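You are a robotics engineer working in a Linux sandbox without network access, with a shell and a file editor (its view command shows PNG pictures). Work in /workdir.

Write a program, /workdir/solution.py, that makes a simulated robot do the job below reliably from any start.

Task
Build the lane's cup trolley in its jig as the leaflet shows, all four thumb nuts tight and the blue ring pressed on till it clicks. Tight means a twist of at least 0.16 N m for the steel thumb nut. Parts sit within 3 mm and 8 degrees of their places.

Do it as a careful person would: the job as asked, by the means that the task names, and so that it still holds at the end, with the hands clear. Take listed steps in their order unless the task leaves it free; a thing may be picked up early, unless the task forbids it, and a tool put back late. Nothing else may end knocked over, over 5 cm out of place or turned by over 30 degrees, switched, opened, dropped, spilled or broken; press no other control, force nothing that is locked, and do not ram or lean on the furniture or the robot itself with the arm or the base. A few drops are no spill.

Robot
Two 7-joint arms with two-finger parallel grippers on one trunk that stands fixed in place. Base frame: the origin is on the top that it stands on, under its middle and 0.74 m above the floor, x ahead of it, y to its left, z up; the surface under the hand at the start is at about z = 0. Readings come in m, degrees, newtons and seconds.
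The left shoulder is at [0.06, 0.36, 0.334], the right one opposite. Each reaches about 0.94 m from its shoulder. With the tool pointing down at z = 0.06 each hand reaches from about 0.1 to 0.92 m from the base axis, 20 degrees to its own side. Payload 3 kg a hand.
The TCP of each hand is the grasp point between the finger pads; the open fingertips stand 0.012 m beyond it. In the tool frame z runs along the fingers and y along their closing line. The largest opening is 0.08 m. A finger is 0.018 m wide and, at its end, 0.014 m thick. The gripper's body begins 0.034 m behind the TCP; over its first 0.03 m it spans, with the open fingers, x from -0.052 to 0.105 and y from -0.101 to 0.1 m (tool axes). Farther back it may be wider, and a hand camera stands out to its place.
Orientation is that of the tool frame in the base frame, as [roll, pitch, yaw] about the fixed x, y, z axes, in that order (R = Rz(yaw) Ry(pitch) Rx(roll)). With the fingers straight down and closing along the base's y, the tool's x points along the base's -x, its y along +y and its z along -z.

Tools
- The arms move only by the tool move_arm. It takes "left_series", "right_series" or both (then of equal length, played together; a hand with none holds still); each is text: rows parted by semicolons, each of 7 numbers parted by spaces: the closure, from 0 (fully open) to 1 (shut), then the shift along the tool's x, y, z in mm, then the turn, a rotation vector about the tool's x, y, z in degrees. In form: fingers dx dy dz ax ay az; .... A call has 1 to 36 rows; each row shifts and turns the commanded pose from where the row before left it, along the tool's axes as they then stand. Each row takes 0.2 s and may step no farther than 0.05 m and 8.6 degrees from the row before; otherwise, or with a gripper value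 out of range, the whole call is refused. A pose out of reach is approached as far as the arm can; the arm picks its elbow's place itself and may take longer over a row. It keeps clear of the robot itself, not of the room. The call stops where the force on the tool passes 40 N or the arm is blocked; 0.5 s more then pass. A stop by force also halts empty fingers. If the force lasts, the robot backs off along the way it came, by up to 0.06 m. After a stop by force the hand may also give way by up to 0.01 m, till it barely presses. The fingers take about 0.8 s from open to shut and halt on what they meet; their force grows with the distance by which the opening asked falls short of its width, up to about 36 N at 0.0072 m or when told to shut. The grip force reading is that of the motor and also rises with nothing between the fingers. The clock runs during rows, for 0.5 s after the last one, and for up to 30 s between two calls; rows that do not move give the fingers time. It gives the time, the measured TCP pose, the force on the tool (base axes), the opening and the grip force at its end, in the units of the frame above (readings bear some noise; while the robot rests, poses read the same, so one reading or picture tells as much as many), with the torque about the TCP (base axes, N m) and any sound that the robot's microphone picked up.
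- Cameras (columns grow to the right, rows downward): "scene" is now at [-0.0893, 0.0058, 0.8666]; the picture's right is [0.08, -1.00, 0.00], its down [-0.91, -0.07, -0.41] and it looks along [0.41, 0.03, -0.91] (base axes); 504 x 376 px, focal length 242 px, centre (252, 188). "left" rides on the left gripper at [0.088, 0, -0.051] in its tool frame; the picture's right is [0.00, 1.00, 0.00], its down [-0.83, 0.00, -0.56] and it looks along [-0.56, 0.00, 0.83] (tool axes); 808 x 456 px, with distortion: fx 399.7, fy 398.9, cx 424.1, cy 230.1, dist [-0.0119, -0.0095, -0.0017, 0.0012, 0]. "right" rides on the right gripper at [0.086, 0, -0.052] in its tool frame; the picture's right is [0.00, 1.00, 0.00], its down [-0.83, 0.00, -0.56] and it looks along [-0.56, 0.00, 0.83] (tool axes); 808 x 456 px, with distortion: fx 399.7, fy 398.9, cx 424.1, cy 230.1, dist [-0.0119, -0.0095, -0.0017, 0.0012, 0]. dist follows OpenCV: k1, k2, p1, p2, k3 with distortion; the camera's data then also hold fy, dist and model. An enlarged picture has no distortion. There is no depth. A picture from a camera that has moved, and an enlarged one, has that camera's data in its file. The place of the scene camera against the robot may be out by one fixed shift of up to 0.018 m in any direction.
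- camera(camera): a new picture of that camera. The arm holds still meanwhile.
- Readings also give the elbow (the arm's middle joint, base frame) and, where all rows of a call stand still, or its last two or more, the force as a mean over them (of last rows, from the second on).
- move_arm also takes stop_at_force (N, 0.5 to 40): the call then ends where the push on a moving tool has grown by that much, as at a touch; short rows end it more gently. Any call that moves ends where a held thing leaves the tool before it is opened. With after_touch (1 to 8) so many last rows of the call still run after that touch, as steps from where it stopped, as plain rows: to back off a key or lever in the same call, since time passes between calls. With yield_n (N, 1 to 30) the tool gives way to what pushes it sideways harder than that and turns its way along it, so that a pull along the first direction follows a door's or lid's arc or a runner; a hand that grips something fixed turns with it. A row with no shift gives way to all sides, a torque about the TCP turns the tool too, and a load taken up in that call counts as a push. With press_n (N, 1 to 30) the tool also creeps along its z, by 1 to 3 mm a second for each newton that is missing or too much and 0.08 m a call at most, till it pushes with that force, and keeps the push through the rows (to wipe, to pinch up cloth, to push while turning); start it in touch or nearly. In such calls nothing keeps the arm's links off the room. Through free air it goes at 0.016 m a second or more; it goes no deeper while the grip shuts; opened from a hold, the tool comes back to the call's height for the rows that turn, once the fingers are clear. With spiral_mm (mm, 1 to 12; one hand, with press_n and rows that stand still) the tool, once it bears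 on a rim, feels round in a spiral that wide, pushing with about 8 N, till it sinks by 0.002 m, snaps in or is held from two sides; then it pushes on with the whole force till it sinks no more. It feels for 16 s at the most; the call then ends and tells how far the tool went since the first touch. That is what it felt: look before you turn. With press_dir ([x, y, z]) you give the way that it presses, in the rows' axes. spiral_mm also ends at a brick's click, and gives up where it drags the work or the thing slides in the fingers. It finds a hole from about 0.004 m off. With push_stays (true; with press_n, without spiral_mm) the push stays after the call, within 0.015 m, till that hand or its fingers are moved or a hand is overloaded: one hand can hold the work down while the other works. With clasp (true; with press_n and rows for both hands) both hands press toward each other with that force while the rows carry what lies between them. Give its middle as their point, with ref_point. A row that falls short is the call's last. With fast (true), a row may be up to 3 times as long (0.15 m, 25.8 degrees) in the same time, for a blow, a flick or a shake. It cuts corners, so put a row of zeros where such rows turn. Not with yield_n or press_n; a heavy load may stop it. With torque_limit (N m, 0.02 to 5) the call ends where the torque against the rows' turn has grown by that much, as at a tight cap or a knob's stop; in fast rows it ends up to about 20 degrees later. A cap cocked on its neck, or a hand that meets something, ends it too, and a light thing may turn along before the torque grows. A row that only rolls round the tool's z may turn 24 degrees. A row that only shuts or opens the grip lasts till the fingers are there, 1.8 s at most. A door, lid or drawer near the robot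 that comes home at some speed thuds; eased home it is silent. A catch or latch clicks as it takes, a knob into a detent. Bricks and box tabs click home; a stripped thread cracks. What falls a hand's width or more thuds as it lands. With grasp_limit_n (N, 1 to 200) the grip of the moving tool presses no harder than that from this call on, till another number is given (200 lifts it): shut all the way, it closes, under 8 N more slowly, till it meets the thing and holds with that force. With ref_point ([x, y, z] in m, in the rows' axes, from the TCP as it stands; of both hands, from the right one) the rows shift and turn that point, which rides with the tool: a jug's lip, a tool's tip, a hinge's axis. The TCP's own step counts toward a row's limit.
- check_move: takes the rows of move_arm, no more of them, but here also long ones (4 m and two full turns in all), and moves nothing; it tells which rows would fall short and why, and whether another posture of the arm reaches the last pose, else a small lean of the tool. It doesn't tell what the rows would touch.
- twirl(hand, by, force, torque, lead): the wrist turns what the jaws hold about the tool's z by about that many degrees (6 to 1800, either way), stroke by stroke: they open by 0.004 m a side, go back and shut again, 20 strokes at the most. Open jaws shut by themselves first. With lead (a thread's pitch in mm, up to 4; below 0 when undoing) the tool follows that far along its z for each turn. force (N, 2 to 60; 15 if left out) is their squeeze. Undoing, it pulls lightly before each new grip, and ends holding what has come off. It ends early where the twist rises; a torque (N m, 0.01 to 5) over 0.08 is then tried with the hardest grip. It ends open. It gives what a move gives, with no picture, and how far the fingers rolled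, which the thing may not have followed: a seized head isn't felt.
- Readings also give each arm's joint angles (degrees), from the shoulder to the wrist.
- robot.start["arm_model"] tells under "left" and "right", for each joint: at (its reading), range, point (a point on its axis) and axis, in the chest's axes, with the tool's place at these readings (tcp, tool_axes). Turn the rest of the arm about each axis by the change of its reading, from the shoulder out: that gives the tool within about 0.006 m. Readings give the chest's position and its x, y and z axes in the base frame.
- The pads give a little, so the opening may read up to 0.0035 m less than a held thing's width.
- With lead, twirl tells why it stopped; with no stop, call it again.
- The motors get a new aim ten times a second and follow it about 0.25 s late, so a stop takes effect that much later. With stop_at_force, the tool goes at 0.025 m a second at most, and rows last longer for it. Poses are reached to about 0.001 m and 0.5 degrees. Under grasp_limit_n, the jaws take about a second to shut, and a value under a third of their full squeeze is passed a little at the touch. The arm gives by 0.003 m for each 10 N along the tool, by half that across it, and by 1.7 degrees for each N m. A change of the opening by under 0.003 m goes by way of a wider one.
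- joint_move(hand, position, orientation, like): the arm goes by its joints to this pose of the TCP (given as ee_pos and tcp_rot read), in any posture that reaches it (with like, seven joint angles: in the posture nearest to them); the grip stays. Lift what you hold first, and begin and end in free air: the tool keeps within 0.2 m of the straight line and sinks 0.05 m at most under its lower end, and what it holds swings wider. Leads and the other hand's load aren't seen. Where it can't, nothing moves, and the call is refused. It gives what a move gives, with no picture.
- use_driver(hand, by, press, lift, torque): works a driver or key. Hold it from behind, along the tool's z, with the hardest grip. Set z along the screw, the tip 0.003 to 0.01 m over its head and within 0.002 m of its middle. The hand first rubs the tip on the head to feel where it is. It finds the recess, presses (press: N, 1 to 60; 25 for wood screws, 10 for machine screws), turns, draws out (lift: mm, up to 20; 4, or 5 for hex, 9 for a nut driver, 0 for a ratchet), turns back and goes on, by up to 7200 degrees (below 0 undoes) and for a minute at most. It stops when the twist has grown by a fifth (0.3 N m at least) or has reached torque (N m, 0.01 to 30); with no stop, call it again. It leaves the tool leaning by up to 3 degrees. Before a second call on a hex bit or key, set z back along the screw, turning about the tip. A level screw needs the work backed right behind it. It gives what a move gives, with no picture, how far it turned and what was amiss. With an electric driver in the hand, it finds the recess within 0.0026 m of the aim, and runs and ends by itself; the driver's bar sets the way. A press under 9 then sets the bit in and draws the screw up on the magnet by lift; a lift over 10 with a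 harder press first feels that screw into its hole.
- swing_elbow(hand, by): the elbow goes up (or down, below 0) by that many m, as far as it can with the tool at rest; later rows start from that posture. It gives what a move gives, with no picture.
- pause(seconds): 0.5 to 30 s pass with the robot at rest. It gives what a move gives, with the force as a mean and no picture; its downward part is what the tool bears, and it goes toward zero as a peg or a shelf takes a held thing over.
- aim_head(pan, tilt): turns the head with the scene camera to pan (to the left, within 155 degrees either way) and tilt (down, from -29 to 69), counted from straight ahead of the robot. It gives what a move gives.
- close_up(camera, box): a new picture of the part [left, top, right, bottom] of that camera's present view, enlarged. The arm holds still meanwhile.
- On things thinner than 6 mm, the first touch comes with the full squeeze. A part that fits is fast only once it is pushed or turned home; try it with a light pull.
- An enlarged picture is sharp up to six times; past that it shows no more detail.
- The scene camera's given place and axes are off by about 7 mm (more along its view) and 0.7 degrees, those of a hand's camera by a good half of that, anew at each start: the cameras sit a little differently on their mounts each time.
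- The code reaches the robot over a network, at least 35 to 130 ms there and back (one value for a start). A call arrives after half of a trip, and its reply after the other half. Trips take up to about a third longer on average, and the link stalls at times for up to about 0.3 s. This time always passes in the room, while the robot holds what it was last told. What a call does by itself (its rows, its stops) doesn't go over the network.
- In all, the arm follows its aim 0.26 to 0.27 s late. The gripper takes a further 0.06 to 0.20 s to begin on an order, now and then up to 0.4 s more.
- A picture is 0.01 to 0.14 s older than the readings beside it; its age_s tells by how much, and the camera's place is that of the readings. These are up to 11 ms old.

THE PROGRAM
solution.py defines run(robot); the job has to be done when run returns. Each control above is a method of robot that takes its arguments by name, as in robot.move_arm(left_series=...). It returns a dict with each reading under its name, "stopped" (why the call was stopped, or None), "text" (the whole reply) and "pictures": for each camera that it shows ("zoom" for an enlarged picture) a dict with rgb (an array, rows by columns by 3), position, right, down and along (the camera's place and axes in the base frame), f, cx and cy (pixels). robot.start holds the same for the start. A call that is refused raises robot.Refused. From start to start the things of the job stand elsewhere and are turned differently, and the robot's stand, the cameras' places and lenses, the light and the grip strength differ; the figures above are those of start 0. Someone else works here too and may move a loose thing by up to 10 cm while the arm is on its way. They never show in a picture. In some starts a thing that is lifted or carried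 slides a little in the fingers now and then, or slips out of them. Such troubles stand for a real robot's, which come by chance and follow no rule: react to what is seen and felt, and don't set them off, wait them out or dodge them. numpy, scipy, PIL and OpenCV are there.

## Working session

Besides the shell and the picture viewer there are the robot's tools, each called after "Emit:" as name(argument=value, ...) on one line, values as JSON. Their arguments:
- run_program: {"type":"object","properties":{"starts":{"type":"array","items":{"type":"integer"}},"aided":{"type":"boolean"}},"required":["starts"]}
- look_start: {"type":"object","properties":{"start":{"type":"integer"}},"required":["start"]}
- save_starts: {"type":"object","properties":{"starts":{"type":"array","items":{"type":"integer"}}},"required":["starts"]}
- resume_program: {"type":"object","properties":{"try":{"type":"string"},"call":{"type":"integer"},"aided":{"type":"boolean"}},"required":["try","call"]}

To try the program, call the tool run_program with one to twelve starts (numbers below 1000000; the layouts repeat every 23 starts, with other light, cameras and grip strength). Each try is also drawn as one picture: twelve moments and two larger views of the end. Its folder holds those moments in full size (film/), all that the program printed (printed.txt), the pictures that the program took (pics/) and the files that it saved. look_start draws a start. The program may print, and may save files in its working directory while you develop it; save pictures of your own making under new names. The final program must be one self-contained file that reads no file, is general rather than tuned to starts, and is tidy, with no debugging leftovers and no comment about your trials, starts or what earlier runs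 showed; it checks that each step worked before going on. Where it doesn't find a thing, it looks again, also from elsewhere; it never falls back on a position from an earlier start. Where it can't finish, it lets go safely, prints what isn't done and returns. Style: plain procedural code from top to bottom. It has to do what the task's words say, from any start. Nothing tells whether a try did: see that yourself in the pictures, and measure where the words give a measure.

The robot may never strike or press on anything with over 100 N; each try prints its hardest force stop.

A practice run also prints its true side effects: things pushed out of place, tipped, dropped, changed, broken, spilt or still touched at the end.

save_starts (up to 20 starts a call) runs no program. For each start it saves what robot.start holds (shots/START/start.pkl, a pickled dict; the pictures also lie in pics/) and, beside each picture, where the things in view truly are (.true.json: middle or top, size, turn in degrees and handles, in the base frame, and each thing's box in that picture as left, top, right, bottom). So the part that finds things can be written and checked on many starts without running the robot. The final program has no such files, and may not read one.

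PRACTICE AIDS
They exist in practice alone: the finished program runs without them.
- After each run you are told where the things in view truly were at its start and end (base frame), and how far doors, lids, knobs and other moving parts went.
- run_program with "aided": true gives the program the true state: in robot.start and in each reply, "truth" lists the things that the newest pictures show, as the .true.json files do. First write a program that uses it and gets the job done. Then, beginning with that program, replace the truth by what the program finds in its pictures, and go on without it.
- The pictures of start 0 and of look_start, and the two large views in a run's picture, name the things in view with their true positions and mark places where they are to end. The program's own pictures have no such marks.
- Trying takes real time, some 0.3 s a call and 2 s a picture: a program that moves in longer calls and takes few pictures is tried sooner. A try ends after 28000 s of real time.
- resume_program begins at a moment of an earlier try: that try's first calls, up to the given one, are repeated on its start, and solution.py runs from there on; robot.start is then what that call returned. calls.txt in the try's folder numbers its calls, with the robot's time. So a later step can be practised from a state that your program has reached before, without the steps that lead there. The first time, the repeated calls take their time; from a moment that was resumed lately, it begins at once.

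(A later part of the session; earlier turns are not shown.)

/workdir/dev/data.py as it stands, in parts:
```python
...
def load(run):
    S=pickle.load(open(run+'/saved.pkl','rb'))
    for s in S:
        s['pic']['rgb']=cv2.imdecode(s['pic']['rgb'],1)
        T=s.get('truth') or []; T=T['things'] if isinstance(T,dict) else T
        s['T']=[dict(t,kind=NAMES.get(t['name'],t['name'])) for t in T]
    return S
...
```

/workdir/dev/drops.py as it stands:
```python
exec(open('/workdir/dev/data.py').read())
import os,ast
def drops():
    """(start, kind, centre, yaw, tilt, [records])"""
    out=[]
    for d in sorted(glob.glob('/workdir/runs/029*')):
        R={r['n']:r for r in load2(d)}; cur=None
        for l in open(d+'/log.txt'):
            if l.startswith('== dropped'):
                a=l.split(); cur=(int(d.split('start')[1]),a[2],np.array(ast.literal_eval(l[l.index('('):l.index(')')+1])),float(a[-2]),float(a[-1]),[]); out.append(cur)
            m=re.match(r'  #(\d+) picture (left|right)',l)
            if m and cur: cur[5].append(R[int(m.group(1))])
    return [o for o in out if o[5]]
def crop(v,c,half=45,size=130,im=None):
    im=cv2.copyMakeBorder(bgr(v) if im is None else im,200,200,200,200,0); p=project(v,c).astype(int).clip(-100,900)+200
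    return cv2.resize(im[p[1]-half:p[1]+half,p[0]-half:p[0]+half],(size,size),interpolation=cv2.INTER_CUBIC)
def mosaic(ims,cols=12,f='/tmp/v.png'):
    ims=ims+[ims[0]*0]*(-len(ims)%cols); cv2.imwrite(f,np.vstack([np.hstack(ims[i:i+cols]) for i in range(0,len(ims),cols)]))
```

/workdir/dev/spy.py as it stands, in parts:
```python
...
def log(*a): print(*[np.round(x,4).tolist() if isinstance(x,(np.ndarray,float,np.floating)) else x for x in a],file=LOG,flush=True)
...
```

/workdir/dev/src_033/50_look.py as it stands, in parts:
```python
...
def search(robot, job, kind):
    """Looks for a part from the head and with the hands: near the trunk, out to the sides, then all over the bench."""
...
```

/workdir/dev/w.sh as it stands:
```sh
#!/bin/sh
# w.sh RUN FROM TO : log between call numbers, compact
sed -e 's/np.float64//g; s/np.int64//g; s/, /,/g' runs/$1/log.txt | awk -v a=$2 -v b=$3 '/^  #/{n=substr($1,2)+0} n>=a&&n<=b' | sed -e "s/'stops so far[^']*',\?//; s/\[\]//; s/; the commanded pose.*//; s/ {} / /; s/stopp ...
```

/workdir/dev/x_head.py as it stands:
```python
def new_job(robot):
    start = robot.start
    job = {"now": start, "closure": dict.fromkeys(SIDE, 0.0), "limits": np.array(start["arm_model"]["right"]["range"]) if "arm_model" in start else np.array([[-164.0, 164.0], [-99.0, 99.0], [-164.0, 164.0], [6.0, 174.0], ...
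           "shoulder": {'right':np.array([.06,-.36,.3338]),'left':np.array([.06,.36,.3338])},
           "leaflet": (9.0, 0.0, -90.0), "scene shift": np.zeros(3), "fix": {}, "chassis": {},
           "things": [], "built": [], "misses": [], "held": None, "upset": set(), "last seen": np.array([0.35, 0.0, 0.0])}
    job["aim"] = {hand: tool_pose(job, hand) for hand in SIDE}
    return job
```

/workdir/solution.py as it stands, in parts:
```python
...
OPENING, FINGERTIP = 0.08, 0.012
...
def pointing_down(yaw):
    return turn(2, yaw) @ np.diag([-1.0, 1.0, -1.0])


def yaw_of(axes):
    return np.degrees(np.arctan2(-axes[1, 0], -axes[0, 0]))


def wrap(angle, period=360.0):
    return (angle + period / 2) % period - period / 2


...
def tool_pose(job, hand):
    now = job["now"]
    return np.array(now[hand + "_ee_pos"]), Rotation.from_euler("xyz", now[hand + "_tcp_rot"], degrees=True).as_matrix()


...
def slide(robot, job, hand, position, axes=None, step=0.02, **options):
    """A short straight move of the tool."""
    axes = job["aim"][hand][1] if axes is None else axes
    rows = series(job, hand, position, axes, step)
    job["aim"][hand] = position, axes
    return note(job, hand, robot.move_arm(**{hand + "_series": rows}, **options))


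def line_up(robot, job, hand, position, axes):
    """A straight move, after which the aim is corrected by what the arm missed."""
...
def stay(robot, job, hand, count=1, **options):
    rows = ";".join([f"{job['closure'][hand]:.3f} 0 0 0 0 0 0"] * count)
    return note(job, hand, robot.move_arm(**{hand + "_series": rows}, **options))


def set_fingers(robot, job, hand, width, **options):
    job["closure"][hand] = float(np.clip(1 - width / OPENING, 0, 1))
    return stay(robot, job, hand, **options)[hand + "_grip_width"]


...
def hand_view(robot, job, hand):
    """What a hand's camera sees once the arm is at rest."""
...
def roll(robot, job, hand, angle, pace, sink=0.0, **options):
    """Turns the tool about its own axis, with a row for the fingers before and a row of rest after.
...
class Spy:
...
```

```bash
cd /workdir; sh dev/w.sh 033_start38 330 400 | cut -c1-170
```

```text
  #330 m 523.3 l [0.3844,0.001,0.0545] [-180.0,0.1,-74.8] F [-0.5,-0.2,-0.5] T 0.0 w 0.0381 0.0 
  #331 m 525.5 l [0.3835,0.0009,0.0146] [-180.0,0.1,-74.8] F [0.2,-0.3,-0.8] T -0.03 w 0.0381 0.1 {'stop_at_force': 8} 
  #332 m 526.7 l [0.3835,0.0009,0.0145] [-180.0,0.1,-74.8] F [-0.2,0.1,-0.3] T 0.02 w 0.0217 32.0 
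   held [0.5886,0.0,14.599] -0.1
  #333 m 527.9 l [0.3832,0.0017,0.0224] [-180.0,0.0,-74.8] F [-1.0,0.4,-1.0] T 0.03 w 0.0217 32.4 {'stop_at_force': 12} 
  #334 m 529.7 l [0.3834,0.0015,0.1248] [-180.0,0.1,-74.7] F [0.4,0.1,0.3] T -0.01 w 0.0217 32.4 
  #335 j 537.1 l [0.3495,0.0662,0.1248] [-180.0,0.0,-140.8] F [0.2,0.0,-0.1] T -0.02 w 0.0217 32.5  
== over nut left 0 0.0
  #337 m 538.2 l [0.3496,0.067,0.0976] [-180.0,0.0,-140.8] F [0.6,0.4,-0.5] T -0.02 w 0.0217 31.7 
  #338 m 539.2 l [0.3494,0.0668,0.0777] [-180.0,0.0,-140.8] F [0.6,0.4,-0.6] T -0.03 w 0.0217 31.9 
  #339 m 540.0 l [0.3495,0.0668,0.0773] [-180.0,0.0,-140.3] F [0.6,-0.1,0.0] T -0.02 w 0.0217 31.8 
  #340 m 541.6 l [0.3489,0.0672,0.0673] [-180.0,0.0,-140.3] F [0.3,-0.6,0.3] T -0.01 w 0.0213 32.2 {'stop_at_force': 6} ["stop 4 (left) F changed by as much as was asked
   lowered 0.0527 0.0528
  #341 m 542.8 l [0.3492,0.067,0.0673] [179.9,0.0,-140.3] F [0.8,-0.3,0.4] T 0.0 w 0.0314 0.0 
  #342 m 543.6 l [0.3491,0.0659,0.0673] [179.9,0.0,-140.3] F [0.4,-0.3,-0.4] T 0.01 w 0.0314 0.1 
  #343 m 547.0 l [0.349,0.0662,0.0672] [-179.9,-0.2,-44.4] F [-1.5,2.4,0.5] T 0.0 w 0.0217 12.6 {'torque_limit': 0.07} 
  #344 m 550.4 l [0.3493,0.0657,0.0666] [179.9,-0.1,-139.9] F [0.4,-0.8,0.1] T -0.02 w 0.0308 0.0 
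  #345 m 554.2 l [0.349,0.0674,0.0663] [-179.8,0.0,-44.4] F [-2.4,5.9,1.0] T -0.03 w 0.0216 13.7 {'torque_limit': 0.07} 
  #346 m 558.6 l [0.3495,0.0656,0.0653] [-179.9,0.0,-140.1] F [0.6,0.1,-0.1] T -0.02 w 0.0305 0.2 
  #347 m 562.1 l [0.3488,0.0669,0.0647] [-179.8,0.0,-44.5] F [-2.8,3.6,0.4] T -0.03 w 0.0218 12.5 {'torque_limit': 0.07} 
  #348 m 566.1 l [0.3499,0.0663,0.0645] [179.8,0.2,-140.0] F [0.5,1.0,0.2] T 0.0 w 0.0307 0.0 
  #349 m 569.5 l [0.3491,0.0661,0.0636] [-179.7,0.0,-44.4] F [-1.0,3.3,0.0] T 0.0 w 0.0217 13.1 {'torque_limit': 0.07} 
  #350 m 573.0 l [0.3492,0.0654,0.0631] [180.0,0.0,-140.0] F [0.1,-0.1,-0.3] T 0.0 w 0.0307 0.1 
  #351 m 576.4 l [0.3488,0.0667,0.0631] [-179.7,0.2,-44.6] F [-3.3,7.1,1.3] T 0.01 w 0.0218 13.3 {'torque_limit': 0.07} 
  #352 m 580.6 l [0.3493,0.0656,0.0622] [-179.9,0.0,-140.0] F [0.3,-0.2,-0.4] T 0.0 w 0.0305 0.0 
  #353 m 584.0 l [0.3489,0.0665,0.0616] [-179.8,0.0,-44.6] F [-3.1,4.5,0.9] T 0.0 w 0.0217 13.6 {'torque_limit': 0.07} 
  #354 m 588.3 l [0.3495,0.0658,0.0612] [-179.8,0.1,-140.1] F [0.2,0.1,0.4] T -0.02 w 0.0308 0.1 
  #355 m 592.1 l [0.3491,0.0672,0.0606] [-179.7,0.0,-44.3] F [-2.1,6.6,1.5] T 0.0 w 0.022 13.6 {'torque_limit': 0.07} 
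  #356 m 596.3 l [0.3497,0.0656,0.0616] [-179.8,0.1,-140.0] F [-0.8,-0.4,-0.2] T 0.0 w 0.0308 0.0 
  #357 m 599.7 l [0.349,0.0667,0.061] [-179.9,0.0,-44.4] F [-4.0,5.3,0.9] T 0.02 w 0.0218 13.1 {'torque_limit': 0.07} 
  #358 m 604.5 l [0.3497,0.0657,0.0615] [-179.9,0.0,-140.0] F [0.2,0.8,0.7] T 0.02 w 0.0307 0.0 
  #359 m 606.9 l [0.3484,0.0653,0.0608] [180.0,-0.3,76.2] F [-0.1,-0.4,-0.8] T 0.05 w 0.0218 13.4 {'torque_limit': 0.07} ['stop 9 (left) torque grew by the amount asked
  #360 m 609.3 l [0.3482,0.0655,0.061] [179.9,0.1,-140.1] F [-0.4,0.2,0.1] T -0.05 w 0.0306 0.0 
  #361 m 610.3 l [0.3481,0.0658,0.061] [179.8,0.1,-140.2] F [-0.6,1.5,0.7] T 0.01 w 0.0216 31.7 {'grasp_limit_n': 36} 
  #362 m 614.3 l [0.3482,0.0664,0.0613] [179.6,0.1,159.6] F [1.4,3.7,1.0] T -0.03 w 0.0216 32.0 
  #363 m 616.5 l [0.3486,0.0653,0.061] [-180.0,0.5,-140.4] F [0.5,-0.1,-0.1] T 0.0 w 0.0315 0.0 
  #364 m 617.8 l [0.348,0.0662,0.0607] [180.0,0.5,-140.5] F [-2.0,3.0,0.9] T 0.06 w 0.022 31.9 
  #365 m 619.0 l [0.3475,0.0659,0.0606] [180.0,0.5,-141.9] F [-0.4,0.9,0.1] T -0.08 w 0.0221 32.2 {'torque_limit': 0.2} ['stop 4 (left) torque grew by the amount asked
   proof True
  #366 m 620.0 l [0.3476,0.0658,0.0606] [180.0,0.5,-141.9] F [0.0,0.1,0.3] T 0.02 w 0.0312 0.1 
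  #367 m 621.4 l [0.3471,0.0662,0.1256] [180.0,0.5,-141.9] F [-0.1,0.5,-0.3] T 0.01 w 0.0312 0.1 
  #368 j 625.9 l [0.4499,-0.012,0.1252] [-179.9,-0.2,135.0] F [0.6,0.4,0.0] T -0.01 w 0.0312 0.2  
== hover nut [0.4505,-0.0119,0.0] left 168 0.5711
  #371 picture left [('nut',[0.45,-0.011,0.007],77.0,0)]
seen [('nut',[0.4509,-0.011,0.0],0.0)]
   settled nut 1 0 [0.4511,-0.0113,0.0] 0.7268999814987183 0.6571999788284302
   grip 3.0 0.7519 [0.4509,-0.011,0.0145] 0.038
  #372 m 630.9 l [0.4498,-0.012,0.1252] [-179.9,-0.1,135.1] F [-0.9,-0.2,0.4] T 0.0 w 0.0382 0.1 
  #373 m 632.3 l [0.451,-0.0113,0.0546] [-179.9,-0.1,135.1] F [0.3,0.0,0.2] T 0.0 w 0.0382 0.1 
  #374 m 634.5 l [0.4509,-0.0116,0.014] [-179.9,-0.2,135.1] F [-0.4,1.4,0.4] T 0.0 w 0.0382 0.0 {'stop_at_force': 8} 
  #375 m 635.7 l [0.451,-0.0116,0.0138] [-179.9,-0.2,135.1] F [-0.3,-0.6,0.4] T 0.0 w 0.0226 32.0 
   held [0.3439,0.0122,14.0005] 0.2
  #376 m 636.7 l [0.4511,-0.0114,0.0221] [-179.9,-0.1,135.1] F [-0.2,0.2,-0.5] T -0.01 w 0.0226 32.2 {'stop_at_force': 12} 
  #377 m 638.6 l [0.4509,-0.0108,0.125] [-179.9,-0.2,135.1] F [0.2,-0.1,-0.2] T -0.06 w 0.0226 32.3 
  #378 j 641.4 l [0.3872,0.1879,0.125] [-179.8,-0.1,-123.1] F [-0.4,-0.3,0.0] T 0.01 w 0.0226 31.7  
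== over nut left 0 0.0
  #380 m 642.5 l [0.3874,0.1879,0.0972] [-179.8,-0.1,-122.7] F [-0.2,0.0,-0.5] T 0.0 w 0.0225 31.8 
  #381 m 643.5 l [0.3877,0.1879,0.0769] [-179.8,-0.1,-122.7] F [0.2,-0.1,-0.1] T 0.0 w 0.0225 32.6 
  #382 m 645.1 l [0.3875,0.1882,0.0669] [-179.9,-0.1,-122.6] F [-0.1,-0.6,1.4] T 0.03 w 0.0221 31.0 {'stop_at_force': 6} ["stop 4 (left) F changed by as much as was asked
   lowered 0.0529 0.0528
  #383 m 646.1 l [0.3875,0.1882,0.0668] [-179.9,-0.1,-122.6] F [0.6,0.5,0.5] T -0.04 w 0.0309 0.0 
  #384 m 646.9 l [0.3876,0.187,0.0669] [-179.9,-0.1,-122.6] F [-0.4,0.6,0.0] T 0.0 w 0.0309 0.0 
  #385 m 647.7 l [0.3864,0.1869,0.068] [-179.9,-0.1,-122.7] F [-0.1,0.4,-0.6] T -0.01 w 0.0309 0.0 
  #386 m 648.5 l [0.3874,0.1879,0.0668] [-179.9,-0.1,-122.6] F [-0.4,0.0,0.2] T 0.04 w 0.0309 0.1 
  #387 m 651.9 l [0.3862,0.1883,0.0672] [-179.9,0.0,-26.9] F [-3.0,-0.7,1.5] T 0.0 w 0.0224 15.8 {'torque_limit': 0.07} 
  #388 m 655.5 l [0.387,0.1882,0.0661] [-179.8,-0.2,-122.5] F [0.0,0.1,-0.1] T 0.01 w 0.0313 0.0 
  #389 m 659.7 l [0.3873,0.1876,0.0664] [-179.9,0.0,-26.8] F [0.7,-1.3,0.3] T -0.04 w 0.0216 12.4 {'torque_limit': 0.07} 
  #390 m 664.0 l [0.3872,0.1875,0.0652] [180.0,0.0,-122.9] F [0.3,-0.6,-1.4] T -0.04 w 0.0308 0.1 
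  #391 m 667.5 l [0.3865,0.1881,0.0651] [179.9,0.0,-26.8] F [-0.3,0.0,0.1] T 0.0 w 0.0219 15.1 {'torque_limit': 0.07} 
  #392 m 670.9 l [0.3869,0.1878,0.0646] [-179.9,-0.2,-122.6] F [0.3,-0.2,0.7] T -0.04 w 0.0312 0.0 
  #393 m 675.0 l [0.3867,0.1875,0.0638] [-180.0,-0.1,-26.7] F [-0.3,-1.1,0.2] T -0.07 w 0.0225 16.4 {'torque_limit': 0.07} 
  #394 m 679.4 l [0.3868,0.1875,0.0628] [-180.0,0.1,-122.8] F [0.2,0.4,0.4] T -0.03 w 0.0307 0.1 
  #395 m 683.6 l [0.3869,0.1877,0.0626] [180.0,-0.1,-26.7] F [-0.9,-0.2,0.1] T 0.0 w 0.0214 11.6 {'torque_limit': 0.07} 
  #396 m 687.8 l [0.3871,0.1881,0.0619] [180.0,-0.3,-122.7] F [0.0,-0.4,0.8] T 0.01 w 0.0306 0.1 
  #397 m 691.2 l [0.3868,0.1879,0.0614] [179.9,0.2,-27.0] F [-0.8,0.2,-0.5] T -0.04 w 0.0215 13.7 {'torque_limit': 0.07} 
  #398 m 694.8 l [0.3875,0.1871,0.0612] [180.0,0.1,-122.6] F [-1.5,0.0,-0.5] T 0.0 w 0.0305 0.1 
  #399 m 698.2 l [0.3866,0.1873,0.0604] [-180.0,0.0,-26.9] F [0.9,-0.9,-0.5] T -0.01 w 0.0225 15.0 {'torque_limit': 0.07} 
  #400 m 701.6 l [0.3868,0.1874,0.0606] [-179.9,-0.2,-122.5] F [-0.9,0.8,0.3] T -0.03 w 0.0314 0.0 
```

```bash
cd /workdir; sh dev/w.sh 033_start38 284 329 | cut -c1-200
```

```text
  #284 m 391.3 r [0.3687,0.1278,0.1253] [179.9,-0.9,-134.9] F [-0.9,0.3,-1.0] T 0.01 w 0.0597 0.0 
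  #285 j 395.2 r [0.1745,-0.271,0.6381] [-179.9,0.0,-141.8] F [0.1,0.5,0.3] T -0.04 w 0.0597 0.1  
  #286 j 400.3 l [0.4205,0.0483,0.1252] [180.0,0.0,-45.0] F [-0.2,0.1,-0.8] T 0.0 w 0.0401 0.1  
== hover nut [0.4199,0.0486,0.0] left 72 4.0283
  #289 picture left [('nut',[0.419,0.049,0.007],29.0,0)]
seen [('nut',[0.384,0.0005,0.0],0.0),('nut',[0.4204,0.0477,0.0],0.0)]
   settled nut 1 0 [0.4203,0.0478,0.0] 0.6495000123977661 0.5702000260353088
   grip 3.0 2.8284 [0.4204,0.0477,0.0145] 0.038
  #290 m 406.6 l [0.4205,0.0482,0.1254] [180.0,0.0,-45.0] F [0.6,-0.1,-0.5] T 0.0 w 0.0378 0.1 
  #291 m 408.0 l [0.4208,0.0475,0.0538] [180.0,0.0,-45.0] F [-0.2,-0.5,-0.4] T 0.01 w 0.0378 0.1 
  #292 m 410.2 l [0.4206,0.0474,0.0139] [180.0,0.0,-45.0] F [0.9,-0.8,0.2] T 0.0 w 0.0378 0.1 {'stop_at_force': 8} 
  #293 m 411.4 l [0.4206,0.0475,0.014] [180.0,0.0,-45.0] F [-0.2,-0.5,0.7] T -0.04 w 0.021 31.8 
   held [-0.3251,-0.0,13.9] 0.0
  #294 m 412.4 l [0.4209,0.0475,0.022] [180.0,0.0,-44.9] F [-0.1,-0.7,-0.7] T -0.01 w 0.021 32.2 {'stop_at_force': 12} 
  #295 m 414.3 l [0.4204,0.0476,0.1251] [180.0,0.0,-44.9] F [0.2,0.0,-0.3] T -0.03 w 0.021 31.7 
  #296 j 421.4 l [0.429,0.1453,0.1247] [-179.8,-0.1,-125.2] F [0.2,0.3,0.1] T 0.02 w 0.021 32.2  
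== over nut left 0 0.0
  #298 m 422.5 l [0.4285,0.1454,0.0964] [-179.8,-0.1,-125.3] F [0.8,-0.6,-0.6] T -0.01 w 0.021 32.1 
  #299 m 423.5 l [0.4286,0.1454,0.0764] [-179.9,-0.1,-125.2] F [0.0,-0.1,-0.4] T 0.0 w 0.021 32.1 
  #300 m 424.7 l [0.4285,0.1452,0.0721] [-179.8,-0.1,-125.2] F [0.3,0.1,-0.6] T 0.02 w 0.021 31.8 {'stop_at_force': 6} ["stop 3 (left) F changed by as much as was asked
   lowered 0.0582 0.0528
  #301 m 442.3 l [0.4268,0.144,0.0671] [179.9,0.3,-124.8] F [7.5,13.6,7.4] T 0.01 w 0.021 32.0 {'press_n': 10,'spiral_mm': 4,'press_dir': [6.162975822039155e-33,-1.224646799147353e-16,1.0]} 
   spiralled 0.0532 0.0528
  #302 m 443.9 l [0.4268,0.1441,0.067] [179.9,0.3,-124.8] F [1.1,0.3,0.3] T -0.01 w 0.0312 0.0 
  #303 m 444.8 l [0.4248,0.1423,0.0647] [179.5,0.0,-124.8] F [0.6,0.8,0.7] T -0.01 w 0.0312 0.2 
  #304 m 445.6 l [0.429,0.1453,0.065] [179.5,0.0,-124.8] F [0.4,-0.1,0.7] T -0.03 w 0.0312 0.1 
  #305 m 446.4 l [0.4289,0.1452,0.0651] [179.5,0.0,-124.8] F [-0.1,0.4,-0.3] T 0.0 w 0.0312 0.1 
  #306 m 450.6 l [0.428,0.1464,0.0646] [180.0,0.3,-28.8] F [0.3,1.1,-0.3] T -0.02 w 0.0217 12.6 {'torque_limit': 0.07} 
  #307 m 454.9 l [0.428,0.1459,0.0643] [179.4,-0.1,-124.9] F [0.2,1.2,-0.7] T -0.03 w 0.0309 0.0 
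  #308 m 459.1 l [0.4279,0.1464,0.0638] [-179.9,0.6,-28.8] F [-0.4,-0.6,-0.7] T -0.01 w 0.0215 12.9 {'torque_limit': 0.07} 
  #309 m 463.5 l [0.4279,0.1458,0.0624] [179.5,-0.3,-125.1] F [0.3,-0.9,-0.2] T 0.0 w 0.0309 0.2 
  #310 m 467.6 l [0.4277,0.1463,0.0629] [-179.8,0.2,-28.7] F [-1.5,0.2,-2.6] T -0.01 w 0.0217 13.7 {'torque_limit': 0.07} 
  #311 m 471.8 l [0.4285,0.1459,0.0615] [179.6,-0.1,-124.8] F [-0.7,0.3,0.1] T -0.03 w 0.0307 0.1 
  #312 m 476.0 l [0.4277,0.1458,0.0609] [179.9,0.3,-28.7] F [-0.7,0.3,0.2] T -0.02 w 0.0219 14.4 {'torque_limit': 0.07} 
  #313 m 480.4 l [0.4284,0.1456,0.06] [179.4,-0.2,-124.9] F [-0.4,-0.3,0.0] T -0.03 w 0.0309 0.1 
  #314 m 484.6 l [0.428,0.1459,0.0601] [-179.9,0.5,-28.8] F [-0.2,1.9,0.6] T 0.02 w 0.0227 15.3 {'torque_limit': 0.07} 
  #315 m 488.8 l [0.4284,0.1467,0.0595] [179.6,-0.2,-124.9] F [0.8,-0.3,-0.8] T 0.01 w 0.0313 0.0 
  #316 m 491.7 l [0.4281,0.1453,0.0594] [180.0,-0.3,132.8] F [0.5,-0.3,-1.0] T 0.03 w 0.0218 11.2 {'torque_limit': 0.07} ['stop 7 (left) torque grew by the amount asked
  #317 m 493.9 l [0.4281,0.1453,0.0595] [179.5,-0.1,-124.5] F [1.0,0.0,-0.6] T 0.0 w 0.0305 0.1 
  #318 m 494.9 l [0.4277,0.1457,0.0594] [179.6,0.0,-124.6] F [-1.5,2.2,-0.2] T -0.01 w 0.0217 32.2 {'grasp_limit_n': 36} 
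  #319 m 498.9 l [0.4277,0.1458,0.0593] [179.9,-0.2,175.4] F [0.7,0.1,-0.2] T 0.16 w 0.0214 31.9 
  #320 m 500.7 l [0.4285,0.145,0.0595] [179.5,0.2,-124.6] F [0.6,-0.5,-0.5] T 0.0 w 0.0302 0.1 
  #321 m 501.7 l [0.4278,0.1455,0.0594] [179.6,0.2,-124.7] F [-3.3,2.3,0.5] T 0.01 w 0.0221 32.2 
  #322 m 506.9 l [0.4276,0.1457,0.0593] [179.9,-0.1,-148.8] F [-0.2,0.2,0.0] T -0.07 w 0.0221 32.2 {'torque_limit': 0.2} ['stop 14 (left) torque grew by the amount asked
   proof True
  #323 m 508.1 l [0.4276,0.1457,0.0593] [179.9,-0.1,-148.8] F [-0.8,0.7,0.7] T 0.02 w 0.0301 0.0 
  #324 m 509.5 l [0.4279,0.1466,0.1256] [-180.0,-0.1,-148.7] F [-0.5,0.0,1.3] T -0.02 w 0.0301 0.1 
  #325 j 517.3 l [0.3838,0.0004,0.1246] [-180.0,0.1,-74.8] F [0.5,0.8,-0.9] T -0.04 w 0.0301 0.0  
== hover nut [0.384,0.0005,0.0] left 56 0.0
  #328 picture left [('nut',[0.383,0.001,0.007],77.0,0)]
seen [('nut',[0.3835,0.0003,0.0],0.0),('nut',[0.4505,-0.0119,0.0],0.0)]
   settled nut 1 0 [0.3834,0.0001,0.0] 0.6875 0.6146000027656555
   grip 3.0 0.0 [0.3835,0.0003,0.0145] 0.038
  #329 m 521.9 l [0.3839,0.0004,0.1246] [-180.0,0.1,-74.8] F [-0.3,0.2,0.0] T -0.01 w 0.0381 0.1 
```

```bash
cd /workdir; python3 - <<'E'
import pickle,numpy as np
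r=pickle.load(open('runs/033_start38/rec.pkl','rb'))
for x in r:
    if x['n']>270:
        for t in x['truth']:
            if 'nut' in t['name'] and t['centre'][2]>.03 or 'deck' in t['name']: print(x['n'],x['cam'],t['name'],t['centre'],t['yaw'],t['tilt'])
E
ls runs/033_start38; ls runs/033_start38/film; grep -n '#301\|#302\|#303' runs/033_start38/log.txt | cut -c1-900; cat runs/033_start38/printed.txt | tail
```

```text
277 right trolley deck [0.368, 0.127, 0.113] -135.0 0
289 left trolley deck [0.368, 0.128, 0.05] -135.0 0
328 left trolley deck [0.368, 0.127, 0.05] -136.0 0
371 left trolley deck [0.368, 0.126, 0.05] -135.0 0
415 left trolley deck [0.368, 0.127, 0.049] -135.0 0
431 left trolley deck [0.368, 0.127, 0.049] -135.0 0
431 left steel thumb nut [0.387, 0.188, 0.054] 151.0 0
431 left steel thumb nut [0.428, 0.146, 0.056] -94.0 0
473 left trolley deck [0.368, 0.127, 0.049] -135.0 0
473 left steel thumb nut [0.307, 0.109, 0.054] 82.0 0
477 left trolley deck [0.368, 0.127, 0.049] -135.0 0
477 left steel thumb nut [0.307, 0.109, 0.054] 82.0 0
494 left trolley deck [0.368, 0.127, 0.049] -135.0 0
494 left steel thumb nut [0.307, 0.108, 0.054] 82.0 0
494 left steel thumb nut [0.387, 0.187, 0.054] 150.0 0
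494 left steel thumb nut [0.428, 0.146, 0.056] -94.0 0
494 left steel thumb nut [0.348, 0.067, 0.054] -23.0 0
calls.txt
film
film.png
log.txt
pics
printed.txt
rec.pkl
solution.py
00_0s.png
01_35s.png
02_75s.png
03_114s.png
04_161s.png
05_228s.png
06_288s.png
07_395s.png
08_550s.png
09_684s.png
10_802s.png
11_907s.png
364:  #301 m 442.3 l [0.4268, 0.144, 0.0671] [179.9, 0.3, -124.8] F [7.5, 13.6, 7.4] T 0.01 w 0.021 32.0 [15, 14, 13, 150, -13, 16, 95] {'press_n': 10, 'spiral_mm': 4, 'press_dir': [6.162975822039155e-33, -1.224646799147353e-16, 1.0]} ['the left tool went since the first touch: [-0.0008, -0.0008, 0.0]']
366:  #302 m 443.9 l [0.4268, 0.1441, 0.067] [179.9, 0.3, -124.8] F [1.1, 0.3, 0.3] T -0.01 w 0.0312 0.0 [15, 14, 13, 150, -13, 16, 95] {} 
367:  #303 m 444.8 l [0.4248, 0.1423, 0.0647] [179.5, 0.0, -124.8] F [0.6, 0.8, 0.7] T -0.01 w 0.0312 0.2 [15, 14, 13, 150, -12, 16, 95] {} 
The trolley is built.
```

View /workdir/runs/033_start38/film.png

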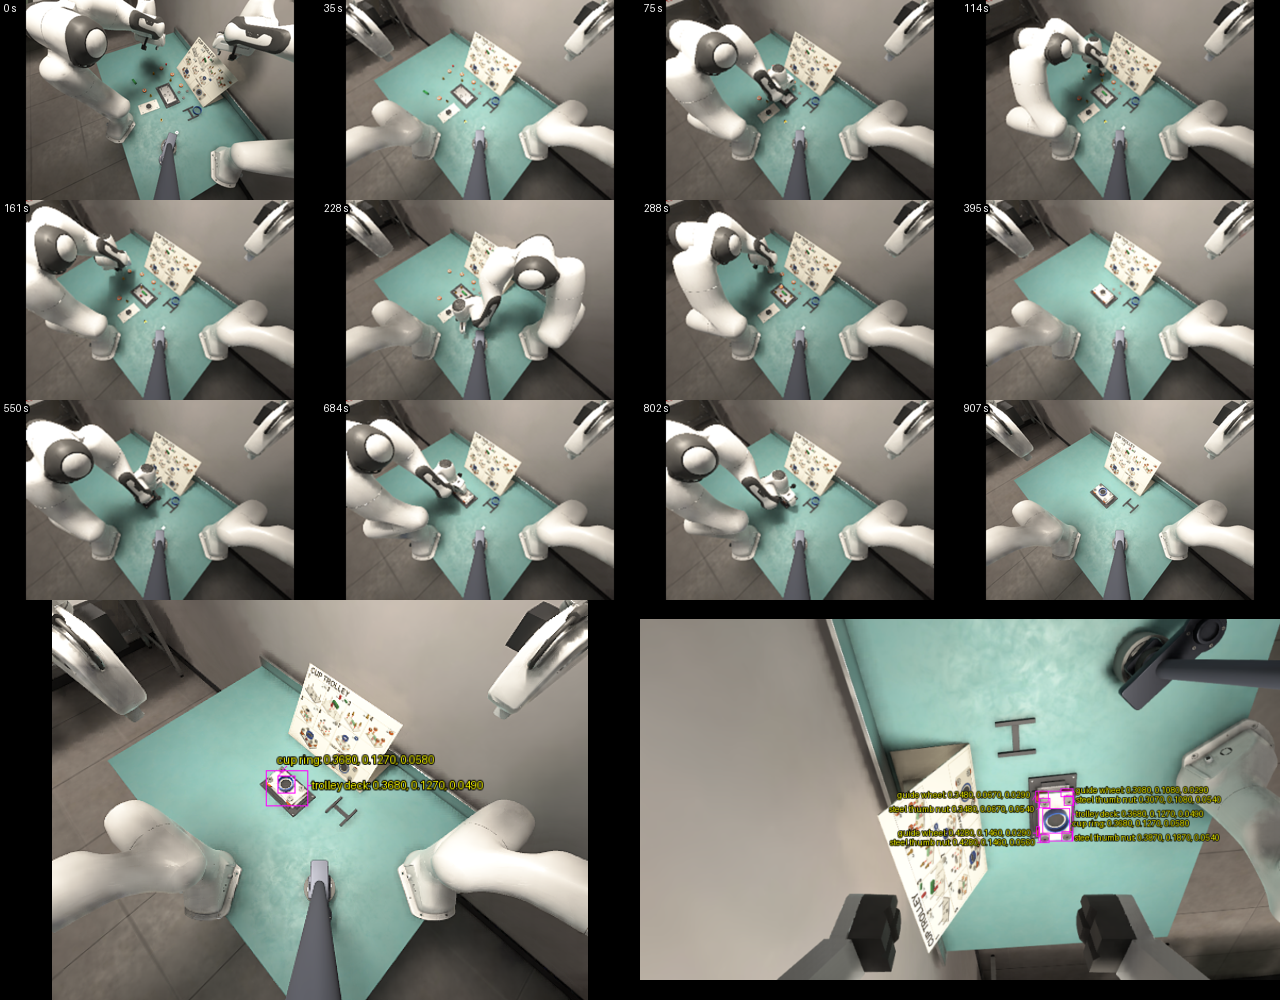

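```bash
cd /workdir; sh dev/w.sh 033_start38 275 284 | cut -c1-250; python3 - <<'E'
import pickle,numpy as np,glob,re
for d in sorted(glob.glob('runs/03[03]_start*')):
    try: r=pickle.load(open(d+'/rec.pkl','rb'))
    except: continue
    z=[t['centre'][2] for x in r for t in x['truth'] if 'deck' in t['name'] and .04<t['centre'][2]<.06]
    L=open(d+'/log.txt').read()
    m=re.findall(r'(lowered|spiralled) ([\d.]+) 0.0425',L)
    # strokes per nut
    st=[];n=0;pr=[]
    for l in L.split('\n'):
        if "'torque_limit': 0.07" in l:
            k=re.search(r'stopped in row (\d+)',l); n+= (int(k.group(1))-1)/11 if k else 1
        if "'torque_limit': 0.2" in l:
            k=re.search(r'stopped in row (\d+)',l); pr.append(int(k.group(1)) if k else None)
        if 'proof True' in l: st.append(round(n,1)); n=0
    print(d[5:],[round(a*1000) for a in z[:7]],m,st,pr)
E
```

```text
  #277 picture right [('clamp',[0.375,0.12,0.024],45.0,0),('deck',[0.368,0.127,0.113],-135.0,0),('trolley chassis',[0.368,0.127,0.034],-135.0,0)]
   deck in hand [-0.4944,-0.0052,19.2559] [1.8889,0.6462,18.4274] [-0.1785,-1.2056,-0.1863] 0.454
  #278 m 381.1 r [0.3699,0.1276,0.1018] [179.0,-0.5,-134.6] F [0.3,0.5,0.1] T -0.05 w 0.0513 32.2 
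  #279 m 382.1 r [0.3699,0.1273,0.0814] [179.0,-0.5,-134.5] F [0.2,0.0,-0.8] T -0.03 w 0.0513 31.6 
  #280 m 382.9 r [0.3696,0.1285,0.0806] [179.0,-0.6,-134.5] F [0.3,-0.6,-0.8] T -0.03 w 0.0513 31.4 
  #281 m 384.1 r [0.3701,0.1286,0.0787] [179.1,-0.5,-134.5] F [-0.3,-1.0,0.8] T 0.04 w 0.0513 32.3 {'stop_at_force': 6} ["stop 3 (right) F changed by as much as was asked
   lowered 0.0603 0.0425
  #282 m 388.9 r [0.367,0.1276,0.0612] [179.9,-1.0,-134.9] F [-0.3,0.8,-0.4] T 0.01 w 0.0513 32.1 {'press_n': 10,'spiral_mm': 4,'press_dir': [-0.01436969273635046,-0.017802766813066567,0.999
   spiralled 0.0428 0.0425
  #283 m 389.9 r [0.3671,0.1276,0.061] [179.9,-1.0,-134.9] F [-1.0,-0.1,-0.8] T 0.04 w 0.0597 0.1 
  #284 m 391.3 r [0.3687,0.1278,0.1253] [179.9,-0.9,-134.9] F [-0.9,0.3,-1.0] T 0.01 w 0.0597 0.0 
030_start0 [50, 49, 49, 49, 49, 49, 49] [] [8.4, 8.5, 8.5, 8.5] [3, 11, 3, 3]
030_start14 [50, 49, 49, 49, 49, 49, 49] [] [8.4, 8.5, 8.4, 8.5] [5, 3, 3, 6]
030_start15 [50, 50, 49, 49, 49, 49, 49] [] [8.6, 8.7, 8.4, 8.5] [9, 12, 8, 3]
030_start16 [50, 50, 49, 49, 49, 49] [] [8.4, 8.4, 8.7, 8.5] [3, 3, 3, 11]
030_start17 [50, 50, 49, 49, 49, 49, 49] [] [8.5, 8.5, 8.5, 8.5] [3, 4, 10, 4]
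030_start18 [50, 50, 50, 50, 49, 49, 49] [] [8.6, 8.4, 8.4, 8.7] [3, 10, 3, 3]
030_start19 [50, 50, 50, 50, 50, 50, 49] [] [8.5, 8.4, 8.5, 8.5] [9, 3, 3, 3]
030_start20 [50, 49, 49, 49, 49, 49, 49] [] [8.4, 8.5, 8.5, 8.4] [10, 4, 3, 3]
030_start21 [50, 50, 49, 49, 49, 49, 49] [] [8.5, 8.5, 8.7, 8.7] [12, 3, 3, 3]
030_start22 [50, 50, 50, 49, 49, 49, 49] [] [8.6, 8.7] [15, 9]
030_start25 [50, 50, 50, 50, 50, 50, 50] [] [8.6, 8.7, 8.7, 8.7] [4, 11, 16, 14]
030_start6 [50, 50, 49, 49, 49, 49, 49] [] [8.5, 8.5, 8.5, 8.4] [3, 3, 3, 3]
033_start37 [50, 50, 50, 50, 50, 50, 50] [('lowered', '0.059'), ('spiralled', '0.0421')] [8.6, 8.5, 8.5, 8.8] [9, 13, 11, 5]
033_start38 [50, 50, 50, 49, 49, 49, 49] [('lowered', '0.0603'), ('spiralled', '0.0428')] [5.5, 8.7, 8.4, 8.6] [14, 4, 11, 3]
033_start39 [50, 50, 49, 49, 49, 49] [('lowered', '0.0428')] [8.4, 8.5, 8.5, 8.5] [3, 7, 11, 3]
033_start40 [50, 50, 50, 50, 50, 50, 50] [('lowered', '0.0585'), ('spiralled', '0.0419')] [8.5, 8.5, 8.4] [8, 14, 5]
033_start41 [50, 50, 50, 49, 49, 49, 49] [('lowered', '0.0425')] [8.6, 8.8, 8.8, 8.8] [3, 11, 12, 6]
033_start42 [50, 50, 49, 49, 49, 49] [('lowered', '0.043')] [8.5, 8.5, 8.8, 8.5] [9, 14, 7, 3]
033_start43 [] [] [] []
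033_start44 [50, 50, 50, 50, 50, 50, 50] [('lowered', '0.0469'), ('spiralled', '0.0422')] [8.6, 8.7, 8.5] [3, 4, 7]
033_start45 [50, 50, 49, 49, 49, 49, 49] [('lowered', '0.0429')] [8.4, 8.6, 8.5, 8.5] [16, 9, 17, 11]
033_start46 [50, 50, 49, 49, 49, 49, 49] [('lowered', '0.0432')] [8.6, 8.6, 8.7, 8.7] [14, 5, 14, 15]
033_start47 [50, 50, 49, 49, 49, 49] [('lowered', '0.0602'), ('spiralled', '0.0435')] [8.6, 8.7, 8.7, 8.7] [3, 15, 3, 3]
033_start48 [50, 50, 50, 49, 49, 49, 49] [('lowered', '0.0595'), ('spiralled', '0.042')] [8.6, 8.5, 8.5, 8.6] [6, 11, 9, 3]
```

```bash
cd /workdir; python3 - <<'E'
import pickle,numpy as np
r=pickle.load(open('runs/033_start38/rec.pkl','rb'))
for x in r:
    if 240<x['n']<435:
        print(x['n'],[(t['name'].split()[-1],t['centre'],t['yaw'],t['tilt']) for t in x['truth'] if np.hypot(t['centre'][0]-.368,t['centre'][1]-.127)<.08 and (t['centre'][0]>.40 or 'chassis' in t['name'])])
print(r[-1]['truth'][0])
E
ls runs/033_start38/pics | tr '\n' ' ' | tail -c 900; sed -n 318,330p runs/033_start38/calls.txt | cut -c1-200
```

```text
244 [('bush', [0.429, 0.147, 0.029], -71.0, 0), ('wheel', [0.429, 0.146, 0.029], 68.0, 0), ('chassis', [0.368, 0.127, 0.034], -135.0, 0)]
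260 [('bush', [0.429, 0.147, 0.029], -71.0, 0), ('wheel', [0.429, 0.146, 0.029], 68.0, 0)]
267 [('bush', [0.429, 0.147, 0.029], -71.0, 0), ('wheel', [0.429, 0.146, 0.029], 68.0, 0), ('chassis', [0.368, 0.127, 0.034], -135.0, 0)]
277 [('bush', [0.429, 0.147, 0.029], -71.0, 0), ('wheel', [0.429, 0.146, 0.029], 68.0, 0), ('chassis', [0.368, 0.127, 0.034], -135.0, 0)]
289 [('bush', [0.428, 0.146, 0.029], -71.0, 0), ('wheel', [0.428, 0.146, 0.029], 68.0, 0), ('chassis', [0.368, 0.127, 0.034], -135.0, 0)]
328 [('bush', [0.428, 0.145, 0.029], -72.0, 0), ('wheel', [0.428, 0.146, 0.029], 67.0, 0), ('chassis', [0.368, 0.127, 0.034], -135.0, 0)]
371 [('bush', [0.428, 0.145, 0.029], -72.0, 0), ('wheel', [0.428, 0.145, 0.029], 68.0, 0), ('chassis', [0.368, 0.127, 0.034], -135.0, 0)]
415 [('bush', [0.428, 0.146, 0.029], -72.0, 0), ('wheel', [0.428, 0.146, 0.029], 68.0, 0), ('chassis', [0.368, 0.127, 0.034], -135.0, 0)]
431 [('bush', [0.428, 0.146, 0.029], -72.0, 0), ('wheel', [0.428, 0.146, 0.029], 68.0, 0), ('nut', [0.428, 0.146, 0.056], -94.0, 0), ('chassis', [0.368, 0.127, 0.034], -135.0, 0)]
{'name': 'guide wheel', 'centre': [0.348, 0.067, 0.029], 'size': [0.032, 0.032, 0.014], 'yaw': -119.0, 'tilt': 0, 'foot_top_z': [0.022, 0.036]}
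zoom.png 075_zoom.json 075_zoom.png 080_zoom.json 080_zoom.png 085_zoom.json 085_zoom.png 097_zoom.json 097_zoom.png 102_zoom.json 102_zoom.png 122_zoom.json 122_zoom.png 127_zoom.json 127_zoom.png 144_zoom.json 144_zoom.png 149_zoom.json 149_zoom.png 166_zoom.json 166_zoom.png 176_zoom.json 176_zoom.png 193_zoom.json 193_zoom.png 197_zoom.json 197_zoom.png 214_zoom.json 214_zoom.png 218_zoom.json 218_zoom.png 234_zoom.json 234_zoom.png 240_zoom.json 240_zoom.png 244_zoom.json 244_zoom.png 261_zoom.json 261_zoom.png 265_zoom.json 265_zoom.png 281_zoom.json 281_zoom.png 285_zoom.json 285_zoom.png 303_zoom.json 303_zoom.png 312_zoom.json 312_zoom.png 323_zoom.json 323_zoom.png 336_zoom.json 336_zoom.png 379_zoom.json 379_zoom.png 426_zoom.json 426_zoom.png 473_zoom.json 473_zoom.png 490_zoom.json 490_zoom.png 534_zoom.json 534_zoom.png 538_zoom.json 538_zoom.png 556_zoom.json 556_zoom.png 318 494.9 s move_arm
319 498.9 s move_arm
320 500.7 s move_arm
321 501.7 s move_arm
322 506.9 s move_arm
323 508.1 s move_arm
324 509.5 s move_arm
325 517.3 s joint_move
326 517.3 s check_move
327 518.4 s pause
328 518.5 s close_up
329 521.9 s move_arm
330 523.3 s move_arm
```

```bash
cd /workdir; cat dev/x.sh; cat dev/jobs.py; grep -a 'jig fit\|^work' runs/033_start38/log.txt | cut -c1-300;  python3 - <<'E'
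import pickle,numpy as np
r=pickle.load(open('runs/033_start38/rec.pkl','rb'))
for x in r:
    if 280<x['n']<500:
        print(x['n'],[(t['name'].split()[-1],t['foot_top_z']) for t in x['truth'] if np.hypot(t['centre'][0]-.368,t['centre'][1]-.127)<.08 and ('nut' in t['name'] or 'deck' in t['name'] or 'chassis' in t['name'])])
E
```

```text
#!/bin/sh
cd /workdir; cat src/[1-6]*.py dev/spy.py dev/x_head.py dev/$1 > solution.py; python3 -m pyflakes solution.py | head
exec(open('/workdir/dev/drops.py').read())
exec(open('/workdir/dev/x_head.py').read())
cv2.setNumThreads(1)
import time
def job_of(d,R=None):
    R=R or load2(d); L=open(d+'/log.txt').read().replace('np.float64','')
    w=re.search(r'^work \S+ (.*)',L,re.M).group(1); a=[float(x) for x in re.findall(r'-?\d+\.\d+(?:e-?\d+)?',w)]
    ch={}; last=None
    for l in L.split('\n'):
        m=re.match(r'  #(\d+) picture (\w+)',l)
        if m: last=m.group(2)
        if l.startswith('jig fit'):
            n=np.array(json.loads(l[8:l.index(']')+1]))/1000; x,y,yaw=n[6:9]+n[9:12]; ch[last]=(x,y,a[2]+wrap(np.degrees(yaw)-a[2],180)); h=last
    sh=at_height(ch[h],0)-at_height(a[:2],0)
    class rb: start=R[-1]['now']
    job=new_job(rb); job.update(jig=ch[h],chassis=ch,leaflet=(a[3]+sh[0],a[4]+sh[1],a[5])); job['scene shift']=sh
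    job['hands']=sorted(SIDE, key=lambda hand: to_frame(job["leaflet"], job["shoulder"][hand])[1])
    return job
def scene_of(job,R,n):
    """stitched scene view whose first tile is the first scene picture from call n on"""
    T=[r for r in R if r['cam']=='scene' and r['n']>=n][:6]; v=stitched([pic_of(r) for r in T])
    return dict(v,place=v['place']+job['scene shift']),[t for r in T for t in r['T']]
work 1.9901000261306763 (np.float64(0.376), np.float64(0.128), np.float64(45.0)) (np.float64(0.5202497833620555), np.float64(-0.004936074863071294), np.float64(-135.0))
jig fit [-3.5136, -1.0025, -4.2059, -5.8615, -4.8329, 0.4104, 367.8264, 127.2086, -2355.1593, -0.1029, 0.2639, 1.3036] -134.866 0.916 4
jig fit [-0.7186, 4.8427, -5.1599, -3.201, 3.6713, 2.2551, 368.0441, 126.8547, -2357.6955, -0.0626, -0.0603, 0.4431] -135.0606 0.9141 4
289 [('deck', [0.042, 0.057]), ('chassis', [0.008, 0.059])]
328 [('deck', [0.042, 0.057]), ('chassis', [0.008, 0.059])]
371 [('deck', [0.042, 0.057]), ('chassis', [0.008, 0.059])]
415 [('deck', [0.042, 0.057]), ('chassis', [0.008, 0.059])]
431 [('deck', [0.042, 0.057]), ('nut', [0.047, 0.061]), ('nut', [0.049, 0.063]), ('chassis', [0.008, 0.059])]
473 [('deck', [0.042, 0.057]), ('nut', [0.047, 0.061]), ('chassis', [0.008, 0.059])]
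477 [('deck', [0.042, 0.057]), ('nut', [0.047, 0.061]), ('chassis', [0.008, 0.059])]
494 [('deck', [0.042, 0.057]), ('nut', [0.047, 0.061]), ('nut', [0.047, 0.061]), ('nut', [0.049, 0.063]), ('nut', [0.047, 0.061]), ('chassis', [0.008, 0.059])]
```

```bash
cd /workdir; cat dev/x_head.py; cat > dev/x_bound.py <<'E'
def run(robot):
    robot=Spy(robot); job=new_job(robot); robot.job=job; hand='left'
    job['closure'][hand]=1-.031/.08
    stay(robot,job,hand,2,press_n=1); job['aim'][hand]=tool_pose(job,hand)
    slide(robot,job,hand,job['aim'][hand][0]+[0,0,.01])
    line_up(robot,job,hand,np.array([.4282,.1458,.064]),pointing_down(-125))
    for k in range(4):
        job["closure"][hand] = 1 - .019/ OPENING
        s=roll(robot, job, hand, 120, 24, torque_limit=0.07); log('stroke',s)
        job["closure"][hand] = 1 - .031/ OPENING
        roll(robot, job, hand, -(wrap(-125 - yaw_of(job["aim"][hand][1]) - 150) + 150), 24)
        if s:
            set_fingers(robot, job, hand, 0)
            for j in range(6): roll(robot, job, hand, 12, 4)
            job["closure"][hand] = 1 - .031/ OPENING
            roll(robot, job, hand, -(wrap(-125 - yaw_of(job["aim"][hand][1]) - 150) + 150), 24)
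    slide(robot,job,hand,job['aim'][hand][0]+[0,0.05,.08]); hand_view(robot,job,hand)
E
sh dev/x.sh x_bound.py 2>/dev/null; python3 -m py_compile solution.py
```

```text
def new_job(robot):
    start = robot.start
    job = {"now": start, "closure": dict.fromkeys(SIDE, 0.0), "limits": np.array(start["arm_model"]["right"]["range"]) if "arm_model" in start else np.array([[-164.0, 164.0], [-99.0, 99.0], [-164.0, 164.0], [6.0, 174.0], [-164.0, 164.0], [-33.0, 179.0], [-209.0, 119.0]]),
           "shoulder": {'right':np.array([.06,-.36,.3338]),'left':np.array([.06,.36,.3338])},
           "leaflet": (9.0, 0.0, -90.0), "scene shift": np.zeros(3), "fix": {}, "chassis": {},
           "things": [], "built": [], "misses": [], "held": None, "upset": set(), "last seen": np.array([0.35, 0.0, 0.0])}
    job["aim"] = {hand: tool_pose(job, hand) for hand in SIDE}
    return job
```

Emit:
resume_program(try="033_start38", call=323, aided=true)

```text
start 38: the program crashed; ended at 514 s after 13 calls; force stops 0; side effects: none; picture: runs/034_start38/film.png
truly, at the start (base frame, m): guide wheel middle [0.601, 0.262, 0.007], turned -89.0 degrees; brass bush middle [0.523, 0.306, 0.013], turned 5.0 degrees; guide wheel middle [0.487, 0.051, 0.007], turned 41.0 degrees; guide wheel middle [0.568, 0.152, 0.007], turned 45.0 degrees; brass bush middle [0.507, 0.147, 0.013], turned -56.0 degrees; guide wheel middle [0.341, 0.314, 0.007], turned 113.0 degrees; belt clamp middle [0.392, 0.428, 0.008], turned 56.0 degrees; sensor tag middle [0.656, 0.236, 0.01], turned -124.0 degrees; trolley deck middle [0.223, 0.228, 0.008], turned -48.0 degrees; steel thumb nut middle [0.108, -0.025, 0.007], turned -178.0 degrees; cup ring middle [0.314, -0.12, 0.011], turned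 34.0 degrees; leaflet middle [0.572, -0.077, 0.133], turned -135.0 degrees; trolley chassis middle [0.368, 0.127, 0.034], turned -135.0 degrees
truly, at the end (base frame, m): guide wheel middle [0.348, 0.066, 0.029], turned -120.0 degrees; brass bush middle [0.348, 0.066, 0.029], turned -40.0 degrees; guide wheel middle [0.307, 0.107, 0.029], turned 26.0 degrees; guide wheel middle [0.388, 0.186, 0.029], turned 44.0 degrees; brass bush middle [0.428, 0.145, 0.029], turned -72.0 degrees; guide wheel middle [0.428, 0.145, 0.029], turned 67.0 degrees; sensor tag middle [0.35, 0.144, 0.026], turned -136.0 degrees; trolley deck middle [0.367, 0.126, 0.05], turned -135.0 degrees; steel thumb nut middle [0.108, -0.025, 0.007], turned -178.0 degrees; steel thumb nut middle [0.45, -0.011, 0.007], turned 77.0 degrees; steel thumb nut middle [0.428, 0.146, 0.056], turned -111.0 degrees; steel thumb nut middle [0.383, 0.001, 0.007], turned 77.0 degrees; cup ring middle [0.314, -0.12, 0.011], turned 34.0 degrees; trolley chassis middle [0.368, 0.127, 0.034], turned -135.0 degrees; leaflet middle [0.572, -0.077, 0.133], turned -135.0 degrees
Traceback (most recent call last):
  File "solution.py", line 1718, in run
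    slide(robot,job,hand,job['aim'][hand][0]+[0,0.05,.08]); hand_view(robot,job,hand)
                                                            ~~~~~~~~~^^^^^^^^^^^^^^^^
  File "solution.py", line 1089, in hand_view
    picture = enlarged(robot, hand, [0, 0, *robot.start["pictures"][hand]["rgb"].shape[1::-1]])
                                            ~~~~~~~~~~~~~~~~~~~~~~~^^^^^^
KeyError: 'left'
```

```bash
cd /workdir; sh dev/w.sh 034_start38 0 100 | cut -c1-200; wc -l solution.py
```

```text
  #1 m 489.1 l [0.4279,0.146,0.0646] [-179.3,0.3,98.2] F [-0.5,-0.3,-0.4] T -0.01 w 0.0312 0.1 {'press_n': 1} 
  #2 m 489.9 l [0.4274,0.146,0.0738] [-179.3,0.4,98.2] F [0.2,0.6,-0.5] T -0.01 w 0.0312 0.0 
  #3 m 491.9 l [0.4282,0.146,0.0635] [179.8,0.0,55.1] F [-0.2,0.0,-0.2] T -0.04 w 0.0312 0.1 
  #4 m 494.6 l [0.4283,0.1459,0.0631] [-179.9,-0.2,-65.1] F [-1.3,0.2,0.5] T -0.05 w 0.0222 15.5 {'torque_limit': 0.07} 
stroke False
  #5 m 497.1 l [0.4288,0.1458,0.0642] [-179.9,0.0,55.3] F [0.2,-0.2,1.4] T 0.0 w 0.0304 0.0 
  #6 m 499.3 l [0.4277,0.1456,0.0636] [-179.9,-0.1,-65.0] F [1.1,0.9,0.3] T -0.03 w 0.0223 12.5 {'torque_limit': 0.07} 
stroke False
  #7 m 501.7 l [0.4281,0.1455,0.064] [-179.9,0.0,55.3] F [0.9,-0.1,0.4] T 0.01 w 0.0313 0.1 
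  #8 m 503.9 l [0.4277,0.1456,0.0635] [-179.9,0.0,-65.2] F [-2.6,2.0,1.1] T -0.06 w 0.0214 12.3 {'torque_limit': 0.07} 
stroke False
  #9 m 506.1 l [0.4282,0.1454,0.0638] [-180.0,0.1,55.2] F [0.0,-0.2,-0.1] T -0.04 w 0.0306 0.2 
  #10 m 508.3 l [0.4279,0.1453,0.0635] [-180.0,0.0,-65.5] F [-4.0,0.8,-0.7] T 0.05 w 0.0222 15.1 {'torque_limit': 0.07} 
stroke False
  #11 m 510.9 l [0.4286,0.1459,0.0639] [179.6,0.0,55.4] F [0.1,-0.5,0.5] T 0.01 w 0.0313 0.1 
  #12 m 513.3 l [0.4284,0.1946,0.1441] [179.7,0.0,55.2] F [-0.2,0.6,0.0] T 0.03 w 0.0313 0.0 
1718 solution.py
```

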